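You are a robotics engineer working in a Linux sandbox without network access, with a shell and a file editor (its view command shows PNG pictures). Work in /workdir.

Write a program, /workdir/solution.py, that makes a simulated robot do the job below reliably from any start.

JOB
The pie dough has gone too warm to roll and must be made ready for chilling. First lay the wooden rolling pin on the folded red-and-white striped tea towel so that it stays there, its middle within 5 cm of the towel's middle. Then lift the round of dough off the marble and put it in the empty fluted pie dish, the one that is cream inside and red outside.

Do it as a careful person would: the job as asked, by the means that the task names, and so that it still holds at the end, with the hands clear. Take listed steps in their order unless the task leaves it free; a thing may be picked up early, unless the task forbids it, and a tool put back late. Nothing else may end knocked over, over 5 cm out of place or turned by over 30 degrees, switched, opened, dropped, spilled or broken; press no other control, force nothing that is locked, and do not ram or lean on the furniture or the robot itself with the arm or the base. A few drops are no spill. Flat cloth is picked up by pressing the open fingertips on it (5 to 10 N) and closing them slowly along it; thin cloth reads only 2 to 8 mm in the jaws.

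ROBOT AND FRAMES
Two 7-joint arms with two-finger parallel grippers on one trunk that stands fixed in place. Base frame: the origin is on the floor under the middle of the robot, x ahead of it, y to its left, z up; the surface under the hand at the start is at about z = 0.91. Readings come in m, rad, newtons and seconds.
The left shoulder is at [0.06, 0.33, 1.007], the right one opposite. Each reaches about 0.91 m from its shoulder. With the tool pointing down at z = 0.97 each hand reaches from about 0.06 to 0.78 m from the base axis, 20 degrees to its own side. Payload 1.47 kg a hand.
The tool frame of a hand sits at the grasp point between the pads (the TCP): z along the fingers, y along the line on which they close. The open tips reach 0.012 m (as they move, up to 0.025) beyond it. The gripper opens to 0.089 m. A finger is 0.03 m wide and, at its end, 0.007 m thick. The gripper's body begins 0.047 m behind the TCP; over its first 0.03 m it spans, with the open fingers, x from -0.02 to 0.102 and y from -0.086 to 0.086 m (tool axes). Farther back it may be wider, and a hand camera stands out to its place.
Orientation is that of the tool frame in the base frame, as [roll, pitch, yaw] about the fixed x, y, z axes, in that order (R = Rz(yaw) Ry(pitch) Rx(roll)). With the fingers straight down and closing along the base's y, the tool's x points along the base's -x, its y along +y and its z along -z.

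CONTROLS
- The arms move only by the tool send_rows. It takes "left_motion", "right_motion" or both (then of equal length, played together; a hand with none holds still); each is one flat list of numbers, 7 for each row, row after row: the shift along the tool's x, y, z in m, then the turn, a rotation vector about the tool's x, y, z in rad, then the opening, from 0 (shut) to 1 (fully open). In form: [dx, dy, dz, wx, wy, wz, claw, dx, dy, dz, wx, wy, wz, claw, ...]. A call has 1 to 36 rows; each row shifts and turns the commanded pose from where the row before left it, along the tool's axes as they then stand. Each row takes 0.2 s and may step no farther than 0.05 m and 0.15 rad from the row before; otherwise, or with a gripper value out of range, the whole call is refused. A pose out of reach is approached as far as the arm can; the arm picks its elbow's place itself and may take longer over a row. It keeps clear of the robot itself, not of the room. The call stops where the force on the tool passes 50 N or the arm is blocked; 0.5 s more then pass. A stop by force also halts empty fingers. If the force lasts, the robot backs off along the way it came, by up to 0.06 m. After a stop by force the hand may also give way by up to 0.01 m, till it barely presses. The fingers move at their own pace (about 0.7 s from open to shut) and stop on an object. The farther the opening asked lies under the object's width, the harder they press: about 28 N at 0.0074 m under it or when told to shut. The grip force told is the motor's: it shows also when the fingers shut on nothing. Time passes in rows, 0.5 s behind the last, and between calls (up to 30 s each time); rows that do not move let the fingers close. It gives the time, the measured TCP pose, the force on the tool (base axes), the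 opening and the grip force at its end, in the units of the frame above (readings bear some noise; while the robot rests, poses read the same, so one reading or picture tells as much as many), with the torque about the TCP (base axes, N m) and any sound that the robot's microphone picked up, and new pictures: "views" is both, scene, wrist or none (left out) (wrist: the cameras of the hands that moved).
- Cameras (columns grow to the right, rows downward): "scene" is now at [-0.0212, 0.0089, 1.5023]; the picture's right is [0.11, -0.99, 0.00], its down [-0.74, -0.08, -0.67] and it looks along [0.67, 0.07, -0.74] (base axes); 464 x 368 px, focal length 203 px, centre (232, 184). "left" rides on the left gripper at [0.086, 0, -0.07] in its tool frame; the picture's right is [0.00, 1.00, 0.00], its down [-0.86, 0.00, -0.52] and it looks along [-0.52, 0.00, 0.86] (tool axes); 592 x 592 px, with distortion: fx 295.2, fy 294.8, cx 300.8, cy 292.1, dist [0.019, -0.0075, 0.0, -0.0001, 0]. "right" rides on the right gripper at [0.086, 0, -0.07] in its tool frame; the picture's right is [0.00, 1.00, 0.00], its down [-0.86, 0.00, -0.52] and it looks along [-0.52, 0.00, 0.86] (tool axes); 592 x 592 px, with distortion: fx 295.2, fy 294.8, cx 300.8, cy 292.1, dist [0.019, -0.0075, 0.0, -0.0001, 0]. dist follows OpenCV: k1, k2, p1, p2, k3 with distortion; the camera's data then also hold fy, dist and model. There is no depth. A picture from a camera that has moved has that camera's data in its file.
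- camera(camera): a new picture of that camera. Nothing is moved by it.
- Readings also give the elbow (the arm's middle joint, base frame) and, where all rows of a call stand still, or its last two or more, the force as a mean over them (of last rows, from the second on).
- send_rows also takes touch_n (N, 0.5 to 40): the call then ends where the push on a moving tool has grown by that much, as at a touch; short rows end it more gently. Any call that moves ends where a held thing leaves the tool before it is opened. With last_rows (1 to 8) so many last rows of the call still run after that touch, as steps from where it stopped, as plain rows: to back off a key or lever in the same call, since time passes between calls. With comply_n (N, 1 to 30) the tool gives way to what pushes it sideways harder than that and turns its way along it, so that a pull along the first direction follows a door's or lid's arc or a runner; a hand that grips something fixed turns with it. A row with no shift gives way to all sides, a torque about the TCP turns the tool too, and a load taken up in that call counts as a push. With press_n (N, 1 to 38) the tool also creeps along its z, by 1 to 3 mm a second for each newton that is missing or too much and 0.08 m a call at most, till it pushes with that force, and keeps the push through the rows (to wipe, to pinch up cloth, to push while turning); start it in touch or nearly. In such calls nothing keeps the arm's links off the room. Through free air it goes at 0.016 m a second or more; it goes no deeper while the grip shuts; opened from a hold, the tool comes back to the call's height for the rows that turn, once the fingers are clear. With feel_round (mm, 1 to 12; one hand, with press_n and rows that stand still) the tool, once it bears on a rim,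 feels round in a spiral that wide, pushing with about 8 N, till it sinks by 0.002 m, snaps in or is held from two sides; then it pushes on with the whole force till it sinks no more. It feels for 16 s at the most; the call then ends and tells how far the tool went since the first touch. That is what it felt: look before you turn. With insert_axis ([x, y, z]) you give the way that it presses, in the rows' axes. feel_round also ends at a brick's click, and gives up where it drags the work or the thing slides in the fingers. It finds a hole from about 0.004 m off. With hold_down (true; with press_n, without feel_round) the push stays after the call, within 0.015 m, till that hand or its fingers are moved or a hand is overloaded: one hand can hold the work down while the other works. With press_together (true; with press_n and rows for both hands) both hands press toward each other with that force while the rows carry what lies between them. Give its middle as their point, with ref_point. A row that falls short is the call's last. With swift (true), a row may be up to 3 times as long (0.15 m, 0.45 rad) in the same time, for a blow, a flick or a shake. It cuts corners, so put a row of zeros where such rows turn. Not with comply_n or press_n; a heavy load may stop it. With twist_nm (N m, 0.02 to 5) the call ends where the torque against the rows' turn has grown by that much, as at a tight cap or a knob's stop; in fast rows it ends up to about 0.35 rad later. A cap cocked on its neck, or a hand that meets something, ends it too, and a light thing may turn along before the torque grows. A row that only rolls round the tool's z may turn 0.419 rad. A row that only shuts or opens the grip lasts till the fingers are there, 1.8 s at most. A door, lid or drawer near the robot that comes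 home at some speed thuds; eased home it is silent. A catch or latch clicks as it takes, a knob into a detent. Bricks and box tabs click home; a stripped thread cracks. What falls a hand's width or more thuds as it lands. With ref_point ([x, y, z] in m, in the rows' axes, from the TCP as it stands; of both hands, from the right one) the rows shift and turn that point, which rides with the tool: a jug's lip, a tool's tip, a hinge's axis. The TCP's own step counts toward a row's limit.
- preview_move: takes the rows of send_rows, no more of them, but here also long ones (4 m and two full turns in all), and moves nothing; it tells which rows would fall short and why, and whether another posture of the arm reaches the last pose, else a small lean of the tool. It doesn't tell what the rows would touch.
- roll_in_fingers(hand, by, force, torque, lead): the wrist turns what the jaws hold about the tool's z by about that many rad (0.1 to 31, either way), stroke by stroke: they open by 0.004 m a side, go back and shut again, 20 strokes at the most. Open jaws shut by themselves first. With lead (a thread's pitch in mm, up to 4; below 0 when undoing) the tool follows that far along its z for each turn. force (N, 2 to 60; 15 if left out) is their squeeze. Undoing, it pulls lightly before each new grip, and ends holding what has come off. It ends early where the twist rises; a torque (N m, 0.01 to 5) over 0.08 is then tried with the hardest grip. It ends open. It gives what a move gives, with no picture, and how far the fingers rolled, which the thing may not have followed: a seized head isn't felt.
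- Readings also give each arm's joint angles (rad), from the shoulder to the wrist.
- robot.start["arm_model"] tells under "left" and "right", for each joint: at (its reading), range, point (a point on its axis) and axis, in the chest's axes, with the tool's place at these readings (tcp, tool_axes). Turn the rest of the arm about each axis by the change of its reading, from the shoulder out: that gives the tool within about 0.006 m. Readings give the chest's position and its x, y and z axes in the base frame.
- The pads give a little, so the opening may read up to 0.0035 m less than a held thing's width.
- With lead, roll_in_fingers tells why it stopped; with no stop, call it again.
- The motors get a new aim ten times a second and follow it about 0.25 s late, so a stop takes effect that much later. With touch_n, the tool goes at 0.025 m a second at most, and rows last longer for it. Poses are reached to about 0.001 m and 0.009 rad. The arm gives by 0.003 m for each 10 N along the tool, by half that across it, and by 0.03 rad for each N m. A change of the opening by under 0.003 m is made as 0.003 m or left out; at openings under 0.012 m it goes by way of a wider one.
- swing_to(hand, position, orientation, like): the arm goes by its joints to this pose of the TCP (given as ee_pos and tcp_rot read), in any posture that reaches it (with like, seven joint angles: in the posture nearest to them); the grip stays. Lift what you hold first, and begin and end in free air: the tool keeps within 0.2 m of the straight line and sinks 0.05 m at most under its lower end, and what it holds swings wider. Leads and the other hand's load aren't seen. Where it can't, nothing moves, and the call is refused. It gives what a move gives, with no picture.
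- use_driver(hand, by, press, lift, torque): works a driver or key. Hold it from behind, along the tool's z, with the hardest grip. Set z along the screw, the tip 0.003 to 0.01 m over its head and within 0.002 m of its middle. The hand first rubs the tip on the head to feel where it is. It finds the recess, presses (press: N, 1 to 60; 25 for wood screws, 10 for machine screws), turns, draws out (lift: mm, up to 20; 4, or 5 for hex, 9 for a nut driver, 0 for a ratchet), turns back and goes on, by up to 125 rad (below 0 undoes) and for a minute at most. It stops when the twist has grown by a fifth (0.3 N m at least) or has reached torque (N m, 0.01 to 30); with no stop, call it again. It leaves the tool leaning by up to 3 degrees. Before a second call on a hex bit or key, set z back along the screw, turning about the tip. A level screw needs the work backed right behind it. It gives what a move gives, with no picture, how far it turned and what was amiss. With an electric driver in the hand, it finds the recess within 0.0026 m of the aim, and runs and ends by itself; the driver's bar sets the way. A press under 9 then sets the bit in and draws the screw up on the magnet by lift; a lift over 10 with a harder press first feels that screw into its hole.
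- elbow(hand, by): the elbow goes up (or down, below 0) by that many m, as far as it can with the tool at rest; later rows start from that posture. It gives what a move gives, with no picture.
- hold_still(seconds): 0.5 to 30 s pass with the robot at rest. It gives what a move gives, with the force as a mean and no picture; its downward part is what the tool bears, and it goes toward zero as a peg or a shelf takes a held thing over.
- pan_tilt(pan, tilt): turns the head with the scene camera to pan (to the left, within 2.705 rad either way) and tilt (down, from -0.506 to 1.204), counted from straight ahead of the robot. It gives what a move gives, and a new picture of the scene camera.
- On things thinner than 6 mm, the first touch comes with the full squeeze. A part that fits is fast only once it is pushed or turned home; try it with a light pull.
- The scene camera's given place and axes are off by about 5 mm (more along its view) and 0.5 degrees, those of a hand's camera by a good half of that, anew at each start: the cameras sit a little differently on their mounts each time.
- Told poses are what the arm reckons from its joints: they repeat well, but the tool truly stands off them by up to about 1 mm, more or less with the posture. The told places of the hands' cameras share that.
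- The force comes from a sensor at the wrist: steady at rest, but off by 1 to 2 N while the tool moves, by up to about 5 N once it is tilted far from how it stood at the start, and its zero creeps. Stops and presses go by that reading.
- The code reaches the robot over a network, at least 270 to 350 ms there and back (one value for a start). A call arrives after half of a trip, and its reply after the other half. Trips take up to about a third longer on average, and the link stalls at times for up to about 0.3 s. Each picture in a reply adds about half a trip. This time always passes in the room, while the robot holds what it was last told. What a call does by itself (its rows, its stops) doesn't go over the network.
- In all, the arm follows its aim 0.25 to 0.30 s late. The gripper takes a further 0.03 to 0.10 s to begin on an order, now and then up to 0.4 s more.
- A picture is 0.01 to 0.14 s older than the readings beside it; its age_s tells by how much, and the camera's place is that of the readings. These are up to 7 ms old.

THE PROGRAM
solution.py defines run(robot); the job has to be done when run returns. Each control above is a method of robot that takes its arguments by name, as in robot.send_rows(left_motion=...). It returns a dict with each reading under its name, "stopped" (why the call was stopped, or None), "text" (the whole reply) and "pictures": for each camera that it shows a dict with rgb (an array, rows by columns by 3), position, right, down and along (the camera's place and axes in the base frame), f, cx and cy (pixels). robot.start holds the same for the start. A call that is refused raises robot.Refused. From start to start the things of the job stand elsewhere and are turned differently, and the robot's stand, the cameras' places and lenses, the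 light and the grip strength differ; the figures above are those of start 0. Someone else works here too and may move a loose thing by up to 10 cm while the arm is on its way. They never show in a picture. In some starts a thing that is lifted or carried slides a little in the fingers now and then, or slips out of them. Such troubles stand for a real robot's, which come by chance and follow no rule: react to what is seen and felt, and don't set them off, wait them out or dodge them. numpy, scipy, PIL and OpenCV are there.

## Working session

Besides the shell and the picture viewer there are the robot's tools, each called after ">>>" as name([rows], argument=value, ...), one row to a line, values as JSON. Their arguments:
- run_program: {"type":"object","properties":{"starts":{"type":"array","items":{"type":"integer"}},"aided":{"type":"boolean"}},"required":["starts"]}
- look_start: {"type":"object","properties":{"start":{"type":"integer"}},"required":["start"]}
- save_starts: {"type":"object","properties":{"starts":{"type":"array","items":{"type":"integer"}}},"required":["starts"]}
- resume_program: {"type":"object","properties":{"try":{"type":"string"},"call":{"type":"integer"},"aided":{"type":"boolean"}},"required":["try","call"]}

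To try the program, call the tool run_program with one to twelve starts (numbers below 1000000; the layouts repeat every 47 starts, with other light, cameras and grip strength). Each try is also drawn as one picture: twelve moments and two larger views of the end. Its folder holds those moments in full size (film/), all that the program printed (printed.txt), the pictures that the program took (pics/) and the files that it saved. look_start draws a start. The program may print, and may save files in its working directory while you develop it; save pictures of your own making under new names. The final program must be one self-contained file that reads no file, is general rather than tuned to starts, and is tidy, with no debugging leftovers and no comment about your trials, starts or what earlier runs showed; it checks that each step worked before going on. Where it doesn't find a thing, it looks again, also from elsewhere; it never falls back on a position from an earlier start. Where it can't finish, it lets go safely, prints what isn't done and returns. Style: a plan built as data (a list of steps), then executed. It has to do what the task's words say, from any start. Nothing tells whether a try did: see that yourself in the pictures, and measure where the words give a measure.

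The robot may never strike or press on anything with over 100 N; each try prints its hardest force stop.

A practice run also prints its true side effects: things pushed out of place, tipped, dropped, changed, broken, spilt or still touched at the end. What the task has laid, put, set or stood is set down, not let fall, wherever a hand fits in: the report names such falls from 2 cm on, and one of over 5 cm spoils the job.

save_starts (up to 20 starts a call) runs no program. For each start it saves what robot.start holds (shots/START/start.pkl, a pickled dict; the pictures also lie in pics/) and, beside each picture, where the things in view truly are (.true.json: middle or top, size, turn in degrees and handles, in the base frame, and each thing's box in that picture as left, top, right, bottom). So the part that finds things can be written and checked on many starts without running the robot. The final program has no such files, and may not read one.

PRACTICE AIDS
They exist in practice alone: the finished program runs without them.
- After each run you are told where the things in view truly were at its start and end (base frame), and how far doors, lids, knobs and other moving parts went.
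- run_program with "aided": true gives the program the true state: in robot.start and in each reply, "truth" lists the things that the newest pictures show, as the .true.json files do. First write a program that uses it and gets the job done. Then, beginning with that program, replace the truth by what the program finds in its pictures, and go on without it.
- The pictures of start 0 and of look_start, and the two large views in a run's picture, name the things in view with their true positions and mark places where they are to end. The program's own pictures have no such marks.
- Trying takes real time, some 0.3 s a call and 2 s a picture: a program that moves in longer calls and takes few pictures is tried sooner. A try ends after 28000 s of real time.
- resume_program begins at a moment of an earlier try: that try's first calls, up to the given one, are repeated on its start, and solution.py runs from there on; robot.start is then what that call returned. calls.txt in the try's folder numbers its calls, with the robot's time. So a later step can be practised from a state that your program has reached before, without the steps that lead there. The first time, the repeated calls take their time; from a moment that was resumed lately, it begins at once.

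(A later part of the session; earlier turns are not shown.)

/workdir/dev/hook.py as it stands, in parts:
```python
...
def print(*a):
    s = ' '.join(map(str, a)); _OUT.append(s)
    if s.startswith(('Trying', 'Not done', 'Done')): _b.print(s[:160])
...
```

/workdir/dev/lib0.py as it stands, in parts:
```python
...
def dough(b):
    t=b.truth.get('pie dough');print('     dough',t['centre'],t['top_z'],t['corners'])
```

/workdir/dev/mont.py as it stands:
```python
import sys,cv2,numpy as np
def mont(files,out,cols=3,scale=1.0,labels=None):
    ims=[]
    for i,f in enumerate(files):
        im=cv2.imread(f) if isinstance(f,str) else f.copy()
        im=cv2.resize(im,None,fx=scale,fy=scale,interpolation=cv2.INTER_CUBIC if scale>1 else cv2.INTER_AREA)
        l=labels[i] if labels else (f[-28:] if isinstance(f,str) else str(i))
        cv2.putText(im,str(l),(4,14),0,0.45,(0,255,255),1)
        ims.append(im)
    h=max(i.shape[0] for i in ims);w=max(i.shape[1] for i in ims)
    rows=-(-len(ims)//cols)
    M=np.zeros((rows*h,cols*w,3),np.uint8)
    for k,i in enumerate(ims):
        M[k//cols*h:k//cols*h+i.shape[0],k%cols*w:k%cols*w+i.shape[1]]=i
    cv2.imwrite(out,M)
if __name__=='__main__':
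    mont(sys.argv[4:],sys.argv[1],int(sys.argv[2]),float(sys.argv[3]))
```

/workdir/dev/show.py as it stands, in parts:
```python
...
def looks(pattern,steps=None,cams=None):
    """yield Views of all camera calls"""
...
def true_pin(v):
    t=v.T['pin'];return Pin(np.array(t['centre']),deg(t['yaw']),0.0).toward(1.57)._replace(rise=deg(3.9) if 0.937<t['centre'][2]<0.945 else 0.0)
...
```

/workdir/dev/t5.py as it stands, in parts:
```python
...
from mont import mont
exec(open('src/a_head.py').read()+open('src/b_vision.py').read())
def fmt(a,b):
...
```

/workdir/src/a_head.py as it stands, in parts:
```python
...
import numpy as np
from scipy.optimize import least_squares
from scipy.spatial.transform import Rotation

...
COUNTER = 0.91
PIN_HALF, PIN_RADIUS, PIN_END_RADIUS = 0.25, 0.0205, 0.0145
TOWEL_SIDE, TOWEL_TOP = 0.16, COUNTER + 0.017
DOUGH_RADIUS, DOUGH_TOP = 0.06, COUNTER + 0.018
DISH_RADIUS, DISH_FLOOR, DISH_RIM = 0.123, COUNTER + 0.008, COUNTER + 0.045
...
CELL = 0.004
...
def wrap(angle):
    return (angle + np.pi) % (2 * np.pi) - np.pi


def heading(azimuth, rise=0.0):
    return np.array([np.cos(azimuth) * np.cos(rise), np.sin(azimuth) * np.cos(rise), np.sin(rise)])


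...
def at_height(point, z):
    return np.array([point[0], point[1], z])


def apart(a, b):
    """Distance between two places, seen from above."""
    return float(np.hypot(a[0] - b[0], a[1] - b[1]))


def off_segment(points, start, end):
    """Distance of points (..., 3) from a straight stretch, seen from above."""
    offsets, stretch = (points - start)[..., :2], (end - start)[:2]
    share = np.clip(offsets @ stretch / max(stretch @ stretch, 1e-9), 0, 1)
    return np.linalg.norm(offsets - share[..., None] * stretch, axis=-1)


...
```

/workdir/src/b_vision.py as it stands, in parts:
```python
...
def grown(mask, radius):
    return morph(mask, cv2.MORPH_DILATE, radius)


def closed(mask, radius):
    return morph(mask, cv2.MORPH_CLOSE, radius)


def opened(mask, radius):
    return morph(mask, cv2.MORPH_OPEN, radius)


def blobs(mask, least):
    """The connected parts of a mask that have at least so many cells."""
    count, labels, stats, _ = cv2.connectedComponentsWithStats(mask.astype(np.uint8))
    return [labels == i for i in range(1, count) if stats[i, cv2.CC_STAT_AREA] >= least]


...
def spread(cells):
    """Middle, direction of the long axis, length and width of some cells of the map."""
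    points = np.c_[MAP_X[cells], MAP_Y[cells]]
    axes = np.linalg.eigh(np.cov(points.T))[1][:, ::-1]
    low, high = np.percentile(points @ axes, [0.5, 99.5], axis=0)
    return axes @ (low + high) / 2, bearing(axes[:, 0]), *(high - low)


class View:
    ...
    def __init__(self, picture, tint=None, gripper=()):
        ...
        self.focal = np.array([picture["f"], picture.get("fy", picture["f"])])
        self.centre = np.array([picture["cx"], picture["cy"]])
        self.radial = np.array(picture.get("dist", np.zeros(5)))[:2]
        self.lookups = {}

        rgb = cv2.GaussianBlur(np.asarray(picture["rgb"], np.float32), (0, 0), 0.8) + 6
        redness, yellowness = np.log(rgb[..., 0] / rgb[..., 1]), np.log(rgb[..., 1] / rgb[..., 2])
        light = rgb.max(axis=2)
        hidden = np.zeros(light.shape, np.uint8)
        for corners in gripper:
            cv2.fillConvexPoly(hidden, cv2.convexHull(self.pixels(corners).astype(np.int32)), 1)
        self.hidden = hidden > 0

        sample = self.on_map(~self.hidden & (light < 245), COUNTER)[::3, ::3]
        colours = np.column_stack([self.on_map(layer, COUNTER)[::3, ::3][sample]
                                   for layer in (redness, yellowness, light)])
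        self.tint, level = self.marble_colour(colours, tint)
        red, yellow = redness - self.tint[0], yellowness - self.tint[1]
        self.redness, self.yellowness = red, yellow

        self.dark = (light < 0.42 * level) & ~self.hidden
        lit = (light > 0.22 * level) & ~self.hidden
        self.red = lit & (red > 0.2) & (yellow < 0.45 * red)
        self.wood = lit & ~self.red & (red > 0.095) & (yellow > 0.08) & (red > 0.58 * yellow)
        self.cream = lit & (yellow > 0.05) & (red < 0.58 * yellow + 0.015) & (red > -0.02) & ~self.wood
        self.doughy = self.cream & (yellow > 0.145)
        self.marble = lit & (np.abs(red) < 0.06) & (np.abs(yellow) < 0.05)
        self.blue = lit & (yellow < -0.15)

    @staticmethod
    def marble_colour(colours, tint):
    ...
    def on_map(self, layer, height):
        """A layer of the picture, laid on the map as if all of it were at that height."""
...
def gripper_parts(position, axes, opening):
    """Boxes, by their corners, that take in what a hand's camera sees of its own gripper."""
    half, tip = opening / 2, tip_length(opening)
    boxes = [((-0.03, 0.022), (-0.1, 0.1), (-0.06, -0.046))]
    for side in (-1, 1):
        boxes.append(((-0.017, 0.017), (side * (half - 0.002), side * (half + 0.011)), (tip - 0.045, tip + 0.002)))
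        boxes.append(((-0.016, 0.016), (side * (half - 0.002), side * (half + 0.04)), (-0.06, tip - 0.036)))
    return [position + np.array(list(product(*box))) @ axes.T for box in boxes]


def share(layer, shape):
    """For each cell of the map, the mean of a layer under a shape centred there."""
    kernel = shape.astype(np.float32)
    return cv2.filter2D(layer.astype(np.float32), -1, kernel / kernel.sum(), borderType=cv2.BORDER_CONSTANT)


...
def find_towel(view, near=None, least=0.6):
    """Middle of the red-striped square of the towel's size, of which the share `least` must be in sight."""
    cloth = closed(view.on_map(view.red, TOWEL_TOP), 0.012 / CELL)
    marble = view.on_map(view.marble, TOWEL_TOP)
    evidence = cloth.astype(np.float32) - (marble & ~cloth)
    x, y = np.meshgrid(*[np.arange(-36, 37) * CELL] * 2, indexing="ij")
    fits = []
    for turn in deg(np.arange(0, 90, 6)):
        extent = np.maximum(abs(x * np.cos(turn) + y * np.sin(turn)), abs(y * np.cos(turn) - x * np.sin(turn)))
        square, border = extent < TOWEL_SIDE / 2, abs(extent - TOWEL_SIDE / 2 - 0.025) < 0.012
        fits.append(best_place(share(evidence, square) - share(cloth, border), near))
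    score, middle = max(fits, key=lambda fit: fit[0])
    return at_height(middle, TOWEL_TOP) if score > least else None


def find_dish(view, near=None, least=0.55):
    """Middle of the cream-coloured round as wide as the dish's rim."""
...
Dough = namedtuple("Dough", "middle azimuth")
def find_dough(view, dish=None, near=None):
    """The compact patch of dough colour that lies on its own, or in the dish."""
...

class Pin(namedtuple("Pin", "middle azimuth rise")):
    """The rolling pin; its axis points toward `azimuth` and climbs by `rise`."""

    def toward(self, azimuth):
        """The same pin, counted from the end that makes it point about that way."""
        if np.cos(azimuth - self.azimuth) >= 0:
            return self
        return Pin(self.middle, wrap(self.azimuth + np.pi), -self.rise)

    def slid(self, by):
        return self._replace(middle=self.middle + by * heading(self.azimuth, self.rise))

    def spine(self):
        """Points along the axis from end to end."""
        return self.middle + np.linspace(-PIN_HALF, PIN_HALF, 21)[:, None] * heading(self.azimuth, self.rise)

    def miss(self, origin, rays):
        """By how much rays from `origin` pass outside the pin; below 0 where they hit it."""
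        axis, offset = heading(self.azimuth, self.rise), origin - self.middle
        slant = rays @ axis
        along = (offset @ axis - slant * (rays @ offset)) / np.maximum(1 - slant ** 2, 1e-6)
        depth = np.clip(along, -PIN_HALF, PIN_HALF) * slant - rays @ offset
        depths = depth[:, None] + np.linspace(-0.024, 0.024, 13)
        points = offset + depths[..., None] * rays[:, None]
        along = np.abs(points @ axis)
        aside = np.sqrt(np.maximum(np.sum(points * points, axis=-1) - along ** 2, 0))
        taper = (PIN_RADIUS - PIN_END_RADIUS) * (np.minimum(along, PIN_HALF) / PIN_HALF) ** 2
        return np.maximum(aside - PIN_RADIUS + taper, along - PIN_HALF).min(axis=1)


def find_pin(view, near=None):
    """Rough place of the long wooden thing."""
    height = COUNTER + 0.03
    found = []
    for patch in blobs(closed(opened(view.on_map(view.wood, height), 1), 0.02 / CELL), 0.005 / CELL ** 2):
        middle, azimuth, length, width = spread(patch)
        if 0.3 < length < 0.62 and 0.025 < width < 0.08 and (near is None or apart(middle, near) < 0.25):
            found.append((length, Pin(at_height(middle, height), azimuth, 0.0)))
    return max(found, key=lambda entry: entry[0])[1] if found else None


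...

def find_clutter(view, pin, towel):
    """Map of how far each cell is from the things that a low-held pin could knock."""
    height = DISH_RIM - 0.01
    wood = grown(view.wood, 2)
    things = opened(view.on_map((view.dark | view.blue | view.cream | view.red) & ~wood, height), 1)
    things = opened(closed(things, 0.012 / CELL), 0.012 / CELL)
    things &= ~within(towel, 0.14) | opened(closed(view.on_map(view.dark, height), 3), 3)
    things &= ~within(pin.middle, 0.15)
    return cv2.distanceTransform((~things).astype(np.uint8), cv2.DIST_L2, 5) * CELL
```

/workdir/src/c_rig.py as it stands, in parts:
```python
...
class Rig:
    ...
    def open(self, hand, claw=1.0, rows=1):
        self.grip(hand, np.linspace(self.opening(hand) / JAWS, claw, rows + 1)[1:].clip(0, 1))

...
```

View /workdir/dev/m1.png

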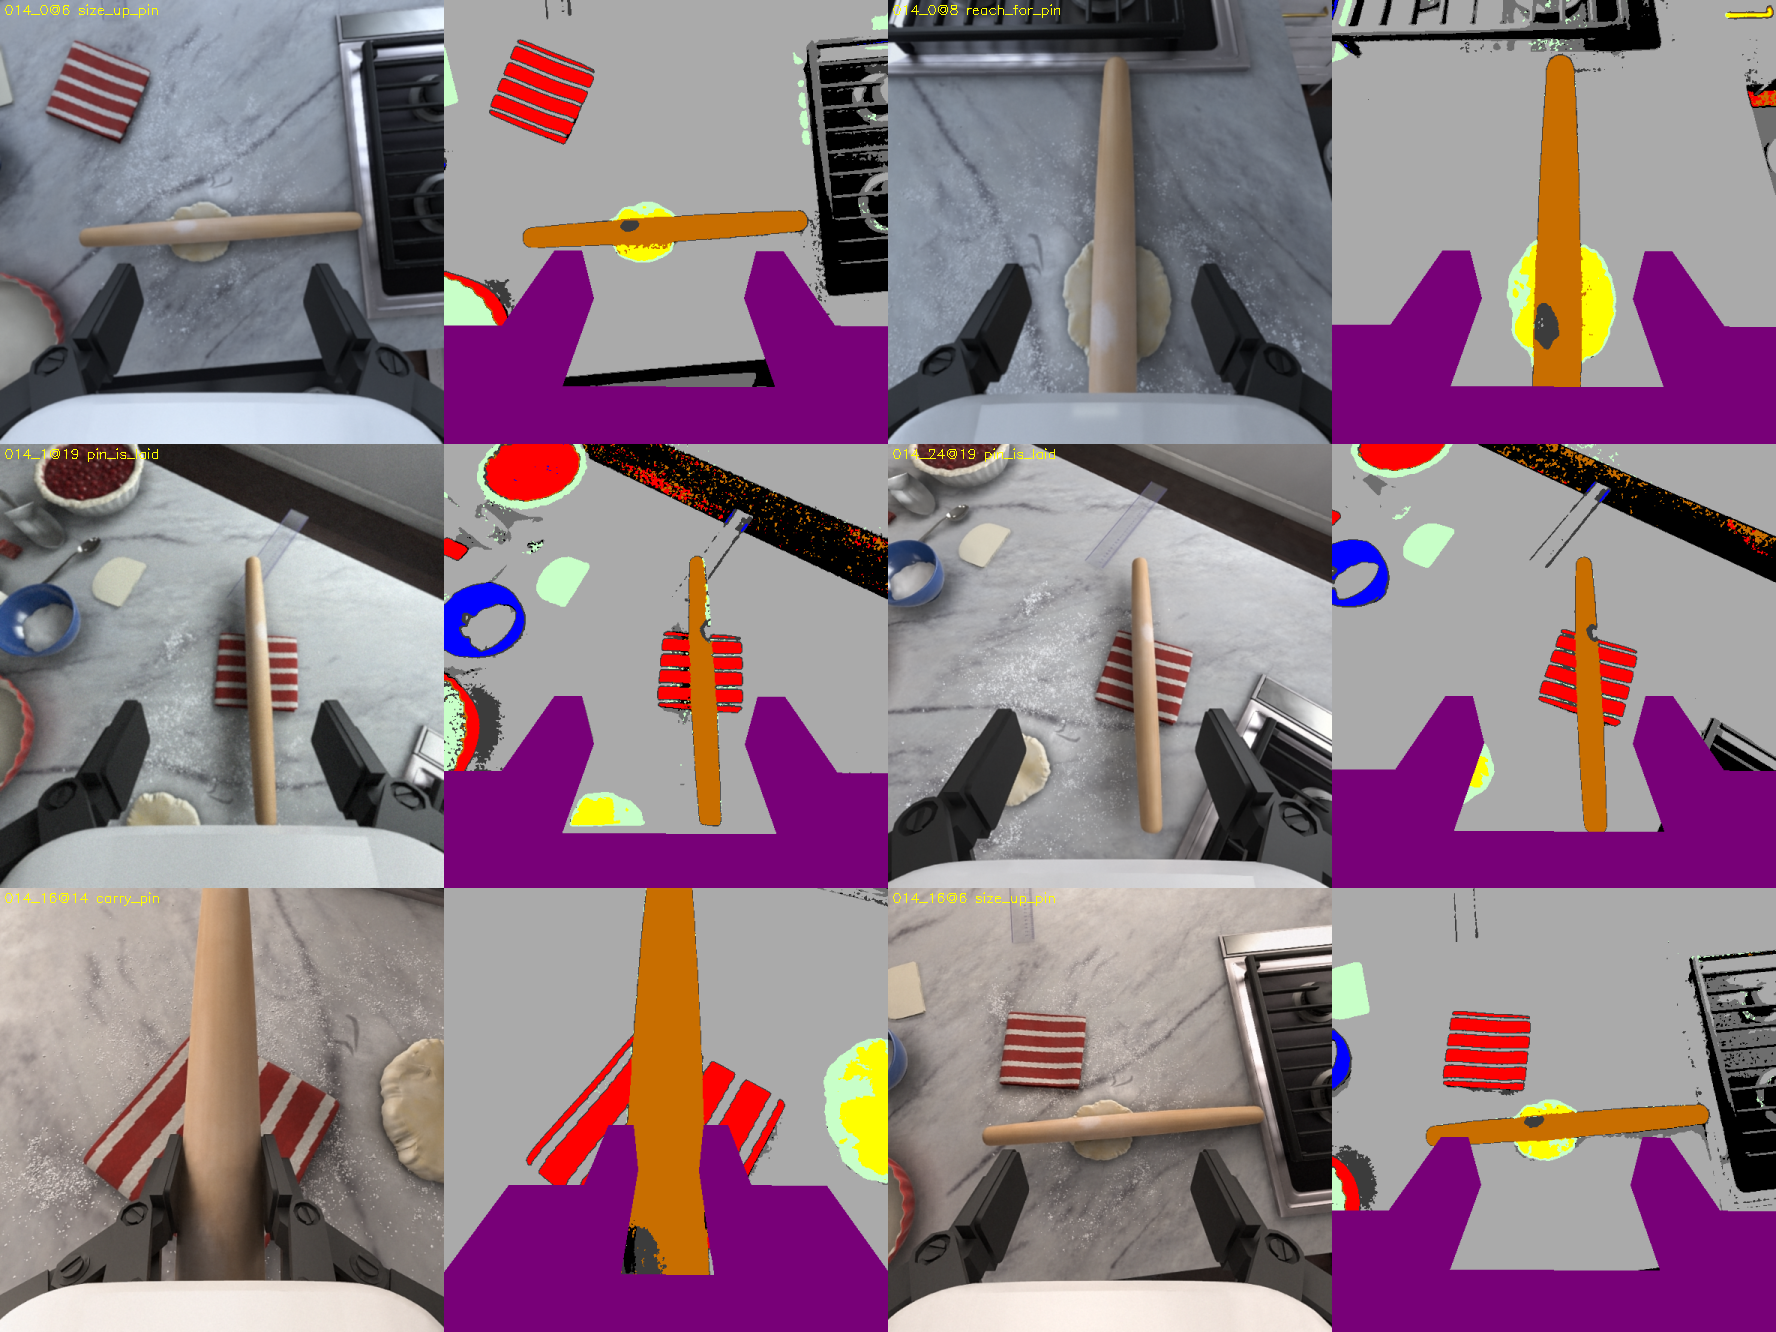

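```bash
cd /workdir && python3 - <<'EOF'
v=open('src/b_vision.py').read()
v=v.replace('''        hidden = np.zeros(light.shape, np.uint8)
        for corners in gripper:
            cv2.fillConvexPoly(hidden, cv2.convexHull(self.pixels(corners).astype(np.int32)), 1)
        self.hidden = hidden > 0
''','''        parts = np.zeros(light.shape, np.uint8)
        for number, corners in enumerate(gripper, 1):
            cv2.fillConvexPoly(parts, cv2.convexHull(self.pixels(corners).astype(np.int32)), number)
        self.hidden, body = parts > 0, parts == 1
''')
v=v.replace("lit = (light > 0.22 * level) & ~self.hidden","lit = (light > np.where(self.hidden, 0.4, 0.22) * level) & ~body")
v=v.replace("self.marble = lit & (np.abs(red) < 0.06) & (np.abs(yellow) < 0.05)","self.marble = lit & (np.abs(red) < 0.06) & (np.abs(yellow) < 0.05) & ~self.hidden")
v=v.replace('''        self.blue = lit & (yellow < -0.15)
''','''        self.blue = lit & (yellow < -0.15)
        self.strange = ~(self.marble | self.wood | self.hidden)
''')
v=v.replace('''    """Boxes, by their corners, that take in what a hand's camera sees of its own gripper."""''','''    """Boxes, by their corners, round what a hand's camera sees of its gripper: the body, then the fingers."""''')
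v=v.replace('''    return [position + np.array(list(product(*box))) @ axes.T for box in boxes]''','''    return [position + np.array(list(product(*box))) @ axes.T for box in boxes]''')
v=v.replace("for number, corners in enumerate(gripper, 1):","for number, corners in reversed(list(enumerate(gripper, 1))):")
v=v.replace("(side * (half - 0.002), side * (half + 0.011)), (tip - 0.045, tip + 0.002))","(side * (half - 0.002), side * (half + 0.009)), (tip - 0.045, tip + 0.001))").replace("((-0.017, 0.017), (side","((-0.016, 0.015), (side")
v=v.replace('''    cloth = closed(view.on_map(view.red, TOWEL_TOP), 0.012 / CELL)
    marble = view.on_map(view.marble, TOWEL_TOP)
''','''    red, wood, marble, strange = (view.on_map(layer, TOWEL_TOP)
                                  for layer in (view.red, view.wood, view.marble, view.strange))
    cloth = closed(red, 0.012 / CELL) | closed(red, 0.04 / CELL) & grown(wood, 1)
''')
v=v.replace("share(cloth, border), near))","share(strange | cloth, border), near))")

i=v.index("class Pin(");j=v.index("def find_clutter(")
v=v[:i]+'''class Pin(namedtuple("Pin", "middle azimuth rise")):
    """The rolling pin; its axis points toward `azimuth` and climbs by `rise`."""

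    @property
    def axis(self):
        return heading(self.azimuth, self.rise)

    def toward(self, azimuth):
        """The same pin, counted from the end that makes it point about that way."""
        if np.cos(azimuth - self.azimuth) >= 0:
            return self
        return Pin(self.middle, wrap(self.azimuth + np.pi), -self.rise)

    def slid(self, by):
        return self._replace(middle=self.middle + by * self.axis)

    def spine(self):
        """Points along the axis from end to end."""
        return self.middle + np.linspace(-PIN_HALF, PIN_HALF, 21)[:, None] * self.axis

    def rested(self, dough, towel):
        """The pin as it must lie on what is under it: level, or tipped with one end on the counter."""
        lying = [(COUNTER + PIN_RADIUS, 0.0)]
        for middle, radius, flat, top in ((dough and dough.middle, DOUGH_RADIUS, 0.03, DOUGH_TOP - 0.005),
                                          (towel, TOWEL_SIDE * 0.55, TOWEL_SIDE * 0.55, TOWEL_TOP)):
            if middle is not None and off_segment(middle, *self.spine()[[0, -1]]) < radius:
                along = (middle - self.middle) @ heading(self.azimuth)
                edge = max(abs(along) - flat, 0)
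                slope = (top + pin_radius(edge) - COUNTER - PIN_END_RADIUS) / (edge + PIN_HALF) if edge else 0
                lying.append((top + pin_radius(edge) - slope * edge, np.sign(along) * slope))
        height, rise = max(lying)
        return Pin(at_height(self.middle, height), self.azimuth, rise)

    def passing(self, origin, rays):
        """How far along the axis rays from `origin` pass it, and how far to its left."""
        offset, slant = origin - self.middle, rays @ self.axis
        along = (offset @ self.axis - slant * (rays @ offset)) / (1 - slant ** 2)
        left = np.cross(self.axis, rays)
        return along, left @ offset / np.linalg.norm(left, axis=1)


def pin_radius(along):
    return PIN_RADIUS - (PIN_RADIUS - PIN_END_RADIUS) * (along / PIN_HALF) ** 2


def find_pin(view, near=None):
    """Rough place of the long wooden thing."""
    height = COUNTER + 0.03
    wood = opened(view.on_map(view.wood & ~view.dark, height), 0.008 / CELL)
    found = []
    for patch in blobs(closed(wood, 0.02 / CELL), 0.005 / CELL ** 2):
        middle, azimuth, length, width = spread(patch)
        if 0.3 < length < 0.62 and 0.025 < width < 0.08 and (near is None or apart(middle, near) < 0.25):
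            found.append((length, Pin(at_height(middle, height), azimuth, 0.0)))
    return max(found, key=lambda entry: entry[0])[1] if found else None


def fit_pin(view, pin, dough, towel):
    """Fit the pin to the outline of the wood near it; None where the two do not agree."""
    wood = closed(opened(view.wood, 2), 2)
    contours = cv2.findContours(wood.astype(np.uint8), cv2.RETR_EXTERNAL, cv2.CHAIN_APPROX_NONE)[0]
    pixels = np.concatenate([np.zeros((0, 2), int)] + [c[:, 0] for c in contours if len(c) > 100])
    cut = grown(view.hidden, 4)
    cut[:3] = cut[-3:] = cut[:, :3] = cut[:, -3:] = True
    rays, free = view.rays(pixels), ~cut[pixels[:, 1], pixels[:, 0]]
    for slack in (0.02, 0.012, 0.006, 0.003):
        pin = pin.rested(dough, towel)
        along, left = pin.passing(view.position, rays)
        error = left - np.sign(left) * pin_radius(along)
        sides = free & (np.abs(along) < 0.9 * PIN_HALF) & (np.abs(error) < slack)
        if min(np.sum(sides & (left > 0)), np.sum(sides & (left < 0))) < 60:
            return None
        turn, shift = np.polyfit(along[sides], error[sides], 1)
        in_line = np.flatnonzero((np.abs(error) < 0.02) & (np.abs(along) < 1.6 * PIN_HALF))
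        slides = []
        for sign in (-1, 1):
            end = in_line[np.argmax(sign * along[in_line])]
            if free[end]:
                slides.append(along[end] - sign * (PIN_HALF + 0.01 * abs(rays[end] @ pin.axis)))
        if not slides or np.ptp(slides) > 0.05:
            return None
        pin = Pin(pin.slid(np.mean(slides)).middle + shift * heading(pin.azimuth + np.pi / 2), pin.azimuth + turn, 0)
    return pin.rested(dough, towel)


'''+v[j:]
open('src/b_vision.py','w').write(v)
h=open('src/a_head.py').read()
h=h.replace("from scipy.optimize import least_squares\n","").replace("0.25, 0.0205, 0.0145","0.25, 0.0205, 0.0155")
open('src/a_head.py','w').write(h)
EOF
cat > dev/t8.py <<'EOF'
from show import *
pat=sys.argv[1];only=sys.argv[2].split(',') if len(sys.argv)>2 else None
def err(e,c): return None if e is None else np.round(1000*(getattr(e,'middle',e)-c)).astype(int)
S={}
def rec(key,v,e,c,tol):
    d=err(e,c);S.setdefault(key,[]).append((v.name,d,d is None or np.hypot(*d[:2])>tol))
for v in looks(pat,only):
    C=v.C;near={k:c+np.array([.012,-.012,0]) for k,c in C.items()}
    dishT=at_height(C['dish'],DISH_FLOOR)
    if v.cam=='scene':
        stage='0' if apart(C['pin'],C['towel'])>.1 else '1' if apart(C['dough'],C['dish'])>.1 else '2'
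        dish=find_dish(v)
        rec('scene%s towel'%stage,v,find_towel(v,least=0.35),C['towel'],40);rec('scene%s dish'%stage,v,dish,C['dish'],40)
        rec('scene%s dough'%stage,v,find_dough(v,dish),C['dough'],50);rec('scene%s pin'%stage,v,find_pin(v),C['pin'],60)
    elif v.step in ('size_up_pin','pin_is_laid','reach_for_pin'):
        tw=find_towel(v,near['towel'],0.35);do=find_dough(v,dishT)
        if v.step!='reach_for_pin': rec(v.step+' towel',v,tw,C['towel'],12)
        if v.step=='size_up_pin': rec(v.step+' dough',v,do,C['dough'],12)
        g=find_pin(v,near['pin']) if v.step!='reach_for_pin' else true_pin(v)._replace(middle=C['pin']+[.005,.005,0])
        p=g and fit_pin(v,g,Dough(C['dough'],0),C['towel'])
        rec(v.step+' pin',v,p,C['pin'],10)
        if p: S.setdefault(v.step+' az,rise',[]).append((v.name,np.round([np.degrees(wrap(p.toward(1.57).azimuth-true_pin(v).azimuth)),np.degrees(p.toward(1.57).rise)],1),False))
    elif v.step=='carry_pin': rec(v.step+' towel',v,find_towel(v,near['towel'],0.2),C['towel'],15)
    elif v.step in ('size_up_dough','reach_for_dough'): rec(v.step+' dough',v,find_dough(v,dishT,near['dough']),C['dough'],8)
    elif v.step=='carry_dough': rec(v.step+' dish',v,find_dish(v,near['dish'],.25),C['dish'],15)
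    elif v.step=='dough_is_in_dish':
        dish=find_dish(v,near['dish'],.4);rec(v.step+' dish',v,dish,C['dish'],12);rec(v.step+' dough',v,find_dough(v,dish,dish),C['dough'],15)
for k in sorted(S):
    good=np.array([d for _,d,b in S[k] if not b],float)
    print('%-24s n%3d'%(k,len(S[k])),'mean',good.mean(0).round(1) if len(good) else '','sd',good.std(0).round(1) if len(good) else '','max',np.abs(good).max(0) if len(good) else '',' BAD:',' '.join('%s%s'%(n,d if d is not None else '-') for n,d,b in S[k] if b))
EOF
cd dev && python3 t8.py '014*'
```

```text
carry_dough dish         n  6 mean [ -0.8   1.2 -14. ] sd [1.5 1.8 0. ] max [ 2.  4. 14.]  BAD: 
carry_pin towel          n  6 mean [-5.8  1.   9. ] sd [4.1 7.2 0. ] max [10. 13.  9.]  BAD: 
dough_is_in_dish dish    n  6 mean [ -0.5   1.  -14. ] sd [3. 2. 0.] max [ 4.  5. 14.]  BAD: 
dough_is_in_dish dough   n  6 mean [ 0.2  2.3 -1.3] sd [5.5 2.7 0.5] max [12.  6.  2.]  BAD: 
pin_is_laid az,rise      n  6 mean [0.2 0. ] sd [0.4 0. ] max [0.6 0. ]  BAD: 
pin_is_laid pin          n  6 mean [2.2 0.8 1. ] sd [2.6 1.3 0. ] max [6. 2. 1.]  BAD: 
pin_is_laid towel        n  6 mean [-0.3  0.8  9. ] sd [2.3 2.1 0. ] max [4. 4. 9.]  BAD: 
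reach_for_dough dough    n  6 mean [-0.5  0.7 10. ] sd [1.9 1.7 0. ] max [ 3.  3. 10.]  BAD: 
reach_for_pin az,rise    n  3 mean [0.3 3.8] sd [0.5 0.1] max [0.8 3.9]  BAD: 
reach_for_pin pin        n  6 mean [-1.7  3.3  0.3] sd [1.2 5.4 0.5] max [3. 9. 1.]  BAD: 014_1@8- 014_16@8- 014_4@8-
scene0 dish              n  6 mean [ 10.8   5.  -14. ] sd [9. 7. 0.] max [29. 14. 14.]  BAD: 
scene0 dough             n  6 mean [-29.6   5.4  10. ] sd [9.  8.2 0. ] max [36. 16. 10.]  BAD: 014_16@4[-346  107   10]
scene0 pin               n  6 mean [ 6.5  3.3 -2. ] sd [9.3 7.2 0. ] max [22. 14.  2.]  BAD: 
scene0 towel             n  6 mean [-10.5   3.2   9. ] sd [13.   8.5  0. ] max [24. 16.  9.]  BAD: 
scene1 dish              n  7 mean [ 11.9   6.9 -14. ] sd [8.4 7.5 0. ] max [29. 16. 14.]  BAD: 
scene1 dough             n  7 mean [ 5.3 -1.3 10. ] sd [9.4 5.7 0. ] max [22. 10. 10.]  BAD: 
scene1 pin               n  7 mean [18.5 -2.2 -7. ] sd [16.2  8.1  0. ] max [48. 15.  7.]  BAD: 014_16@22-
scene1 towel             n  7 mean [-12.4   2.2   9. ] sd [13.3  9.8  0. ] max [26. 16.  9.]  BAD: 014_16@22[-600  491    9] 014_16@25[-598  494    9]
scene2 dish              n  1 mean [ 15.  17. -14.] sd [0. 0. 0.] max [15. 17. 14.]  BAD: 
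scene2 dough             n  1 mean [28. 30. -2.] sd [0. 0. 0.] max [28. 30.  2.]  BAD: 
scene2 pin               n  1 mean [22.  3. -7.] sd [0. 0. 0.] max [22.  3.  7.]  BAD: 
scene2 towel             n  1 mean  sd  max   BAD: 014_16@38[-597  487    9]
size_up_dough dough      n  6 mean [ 0.   0.3 10. ] sd [2.4 2.  0. ] max [ 3.  4. 10.]  BAD: 
size_up_pin az,rise      n  6 mean [0.2 3.8] sd [0.5 0. ] max [0.8 3.8]  BAD: 
size_up_pin dough        n  6 mean [ 0.2 -2.8 10. ] sd [2.4 3.5 0. ] max [ 4.  9. 10.]  BAD: 
size_up_pin pin          n  6 mean [-0.2 -1.   0. ] sd [1.7 3.1 0. ] max [2. 5. 0.]  BAD: 
size_up_pin towel        n  6 mean [-6.2  1.6  9. ] sd [1.2 3.5 0. ] max [8. 6. 9.]  BAD: 014_0@6[-11  -8   9]
```

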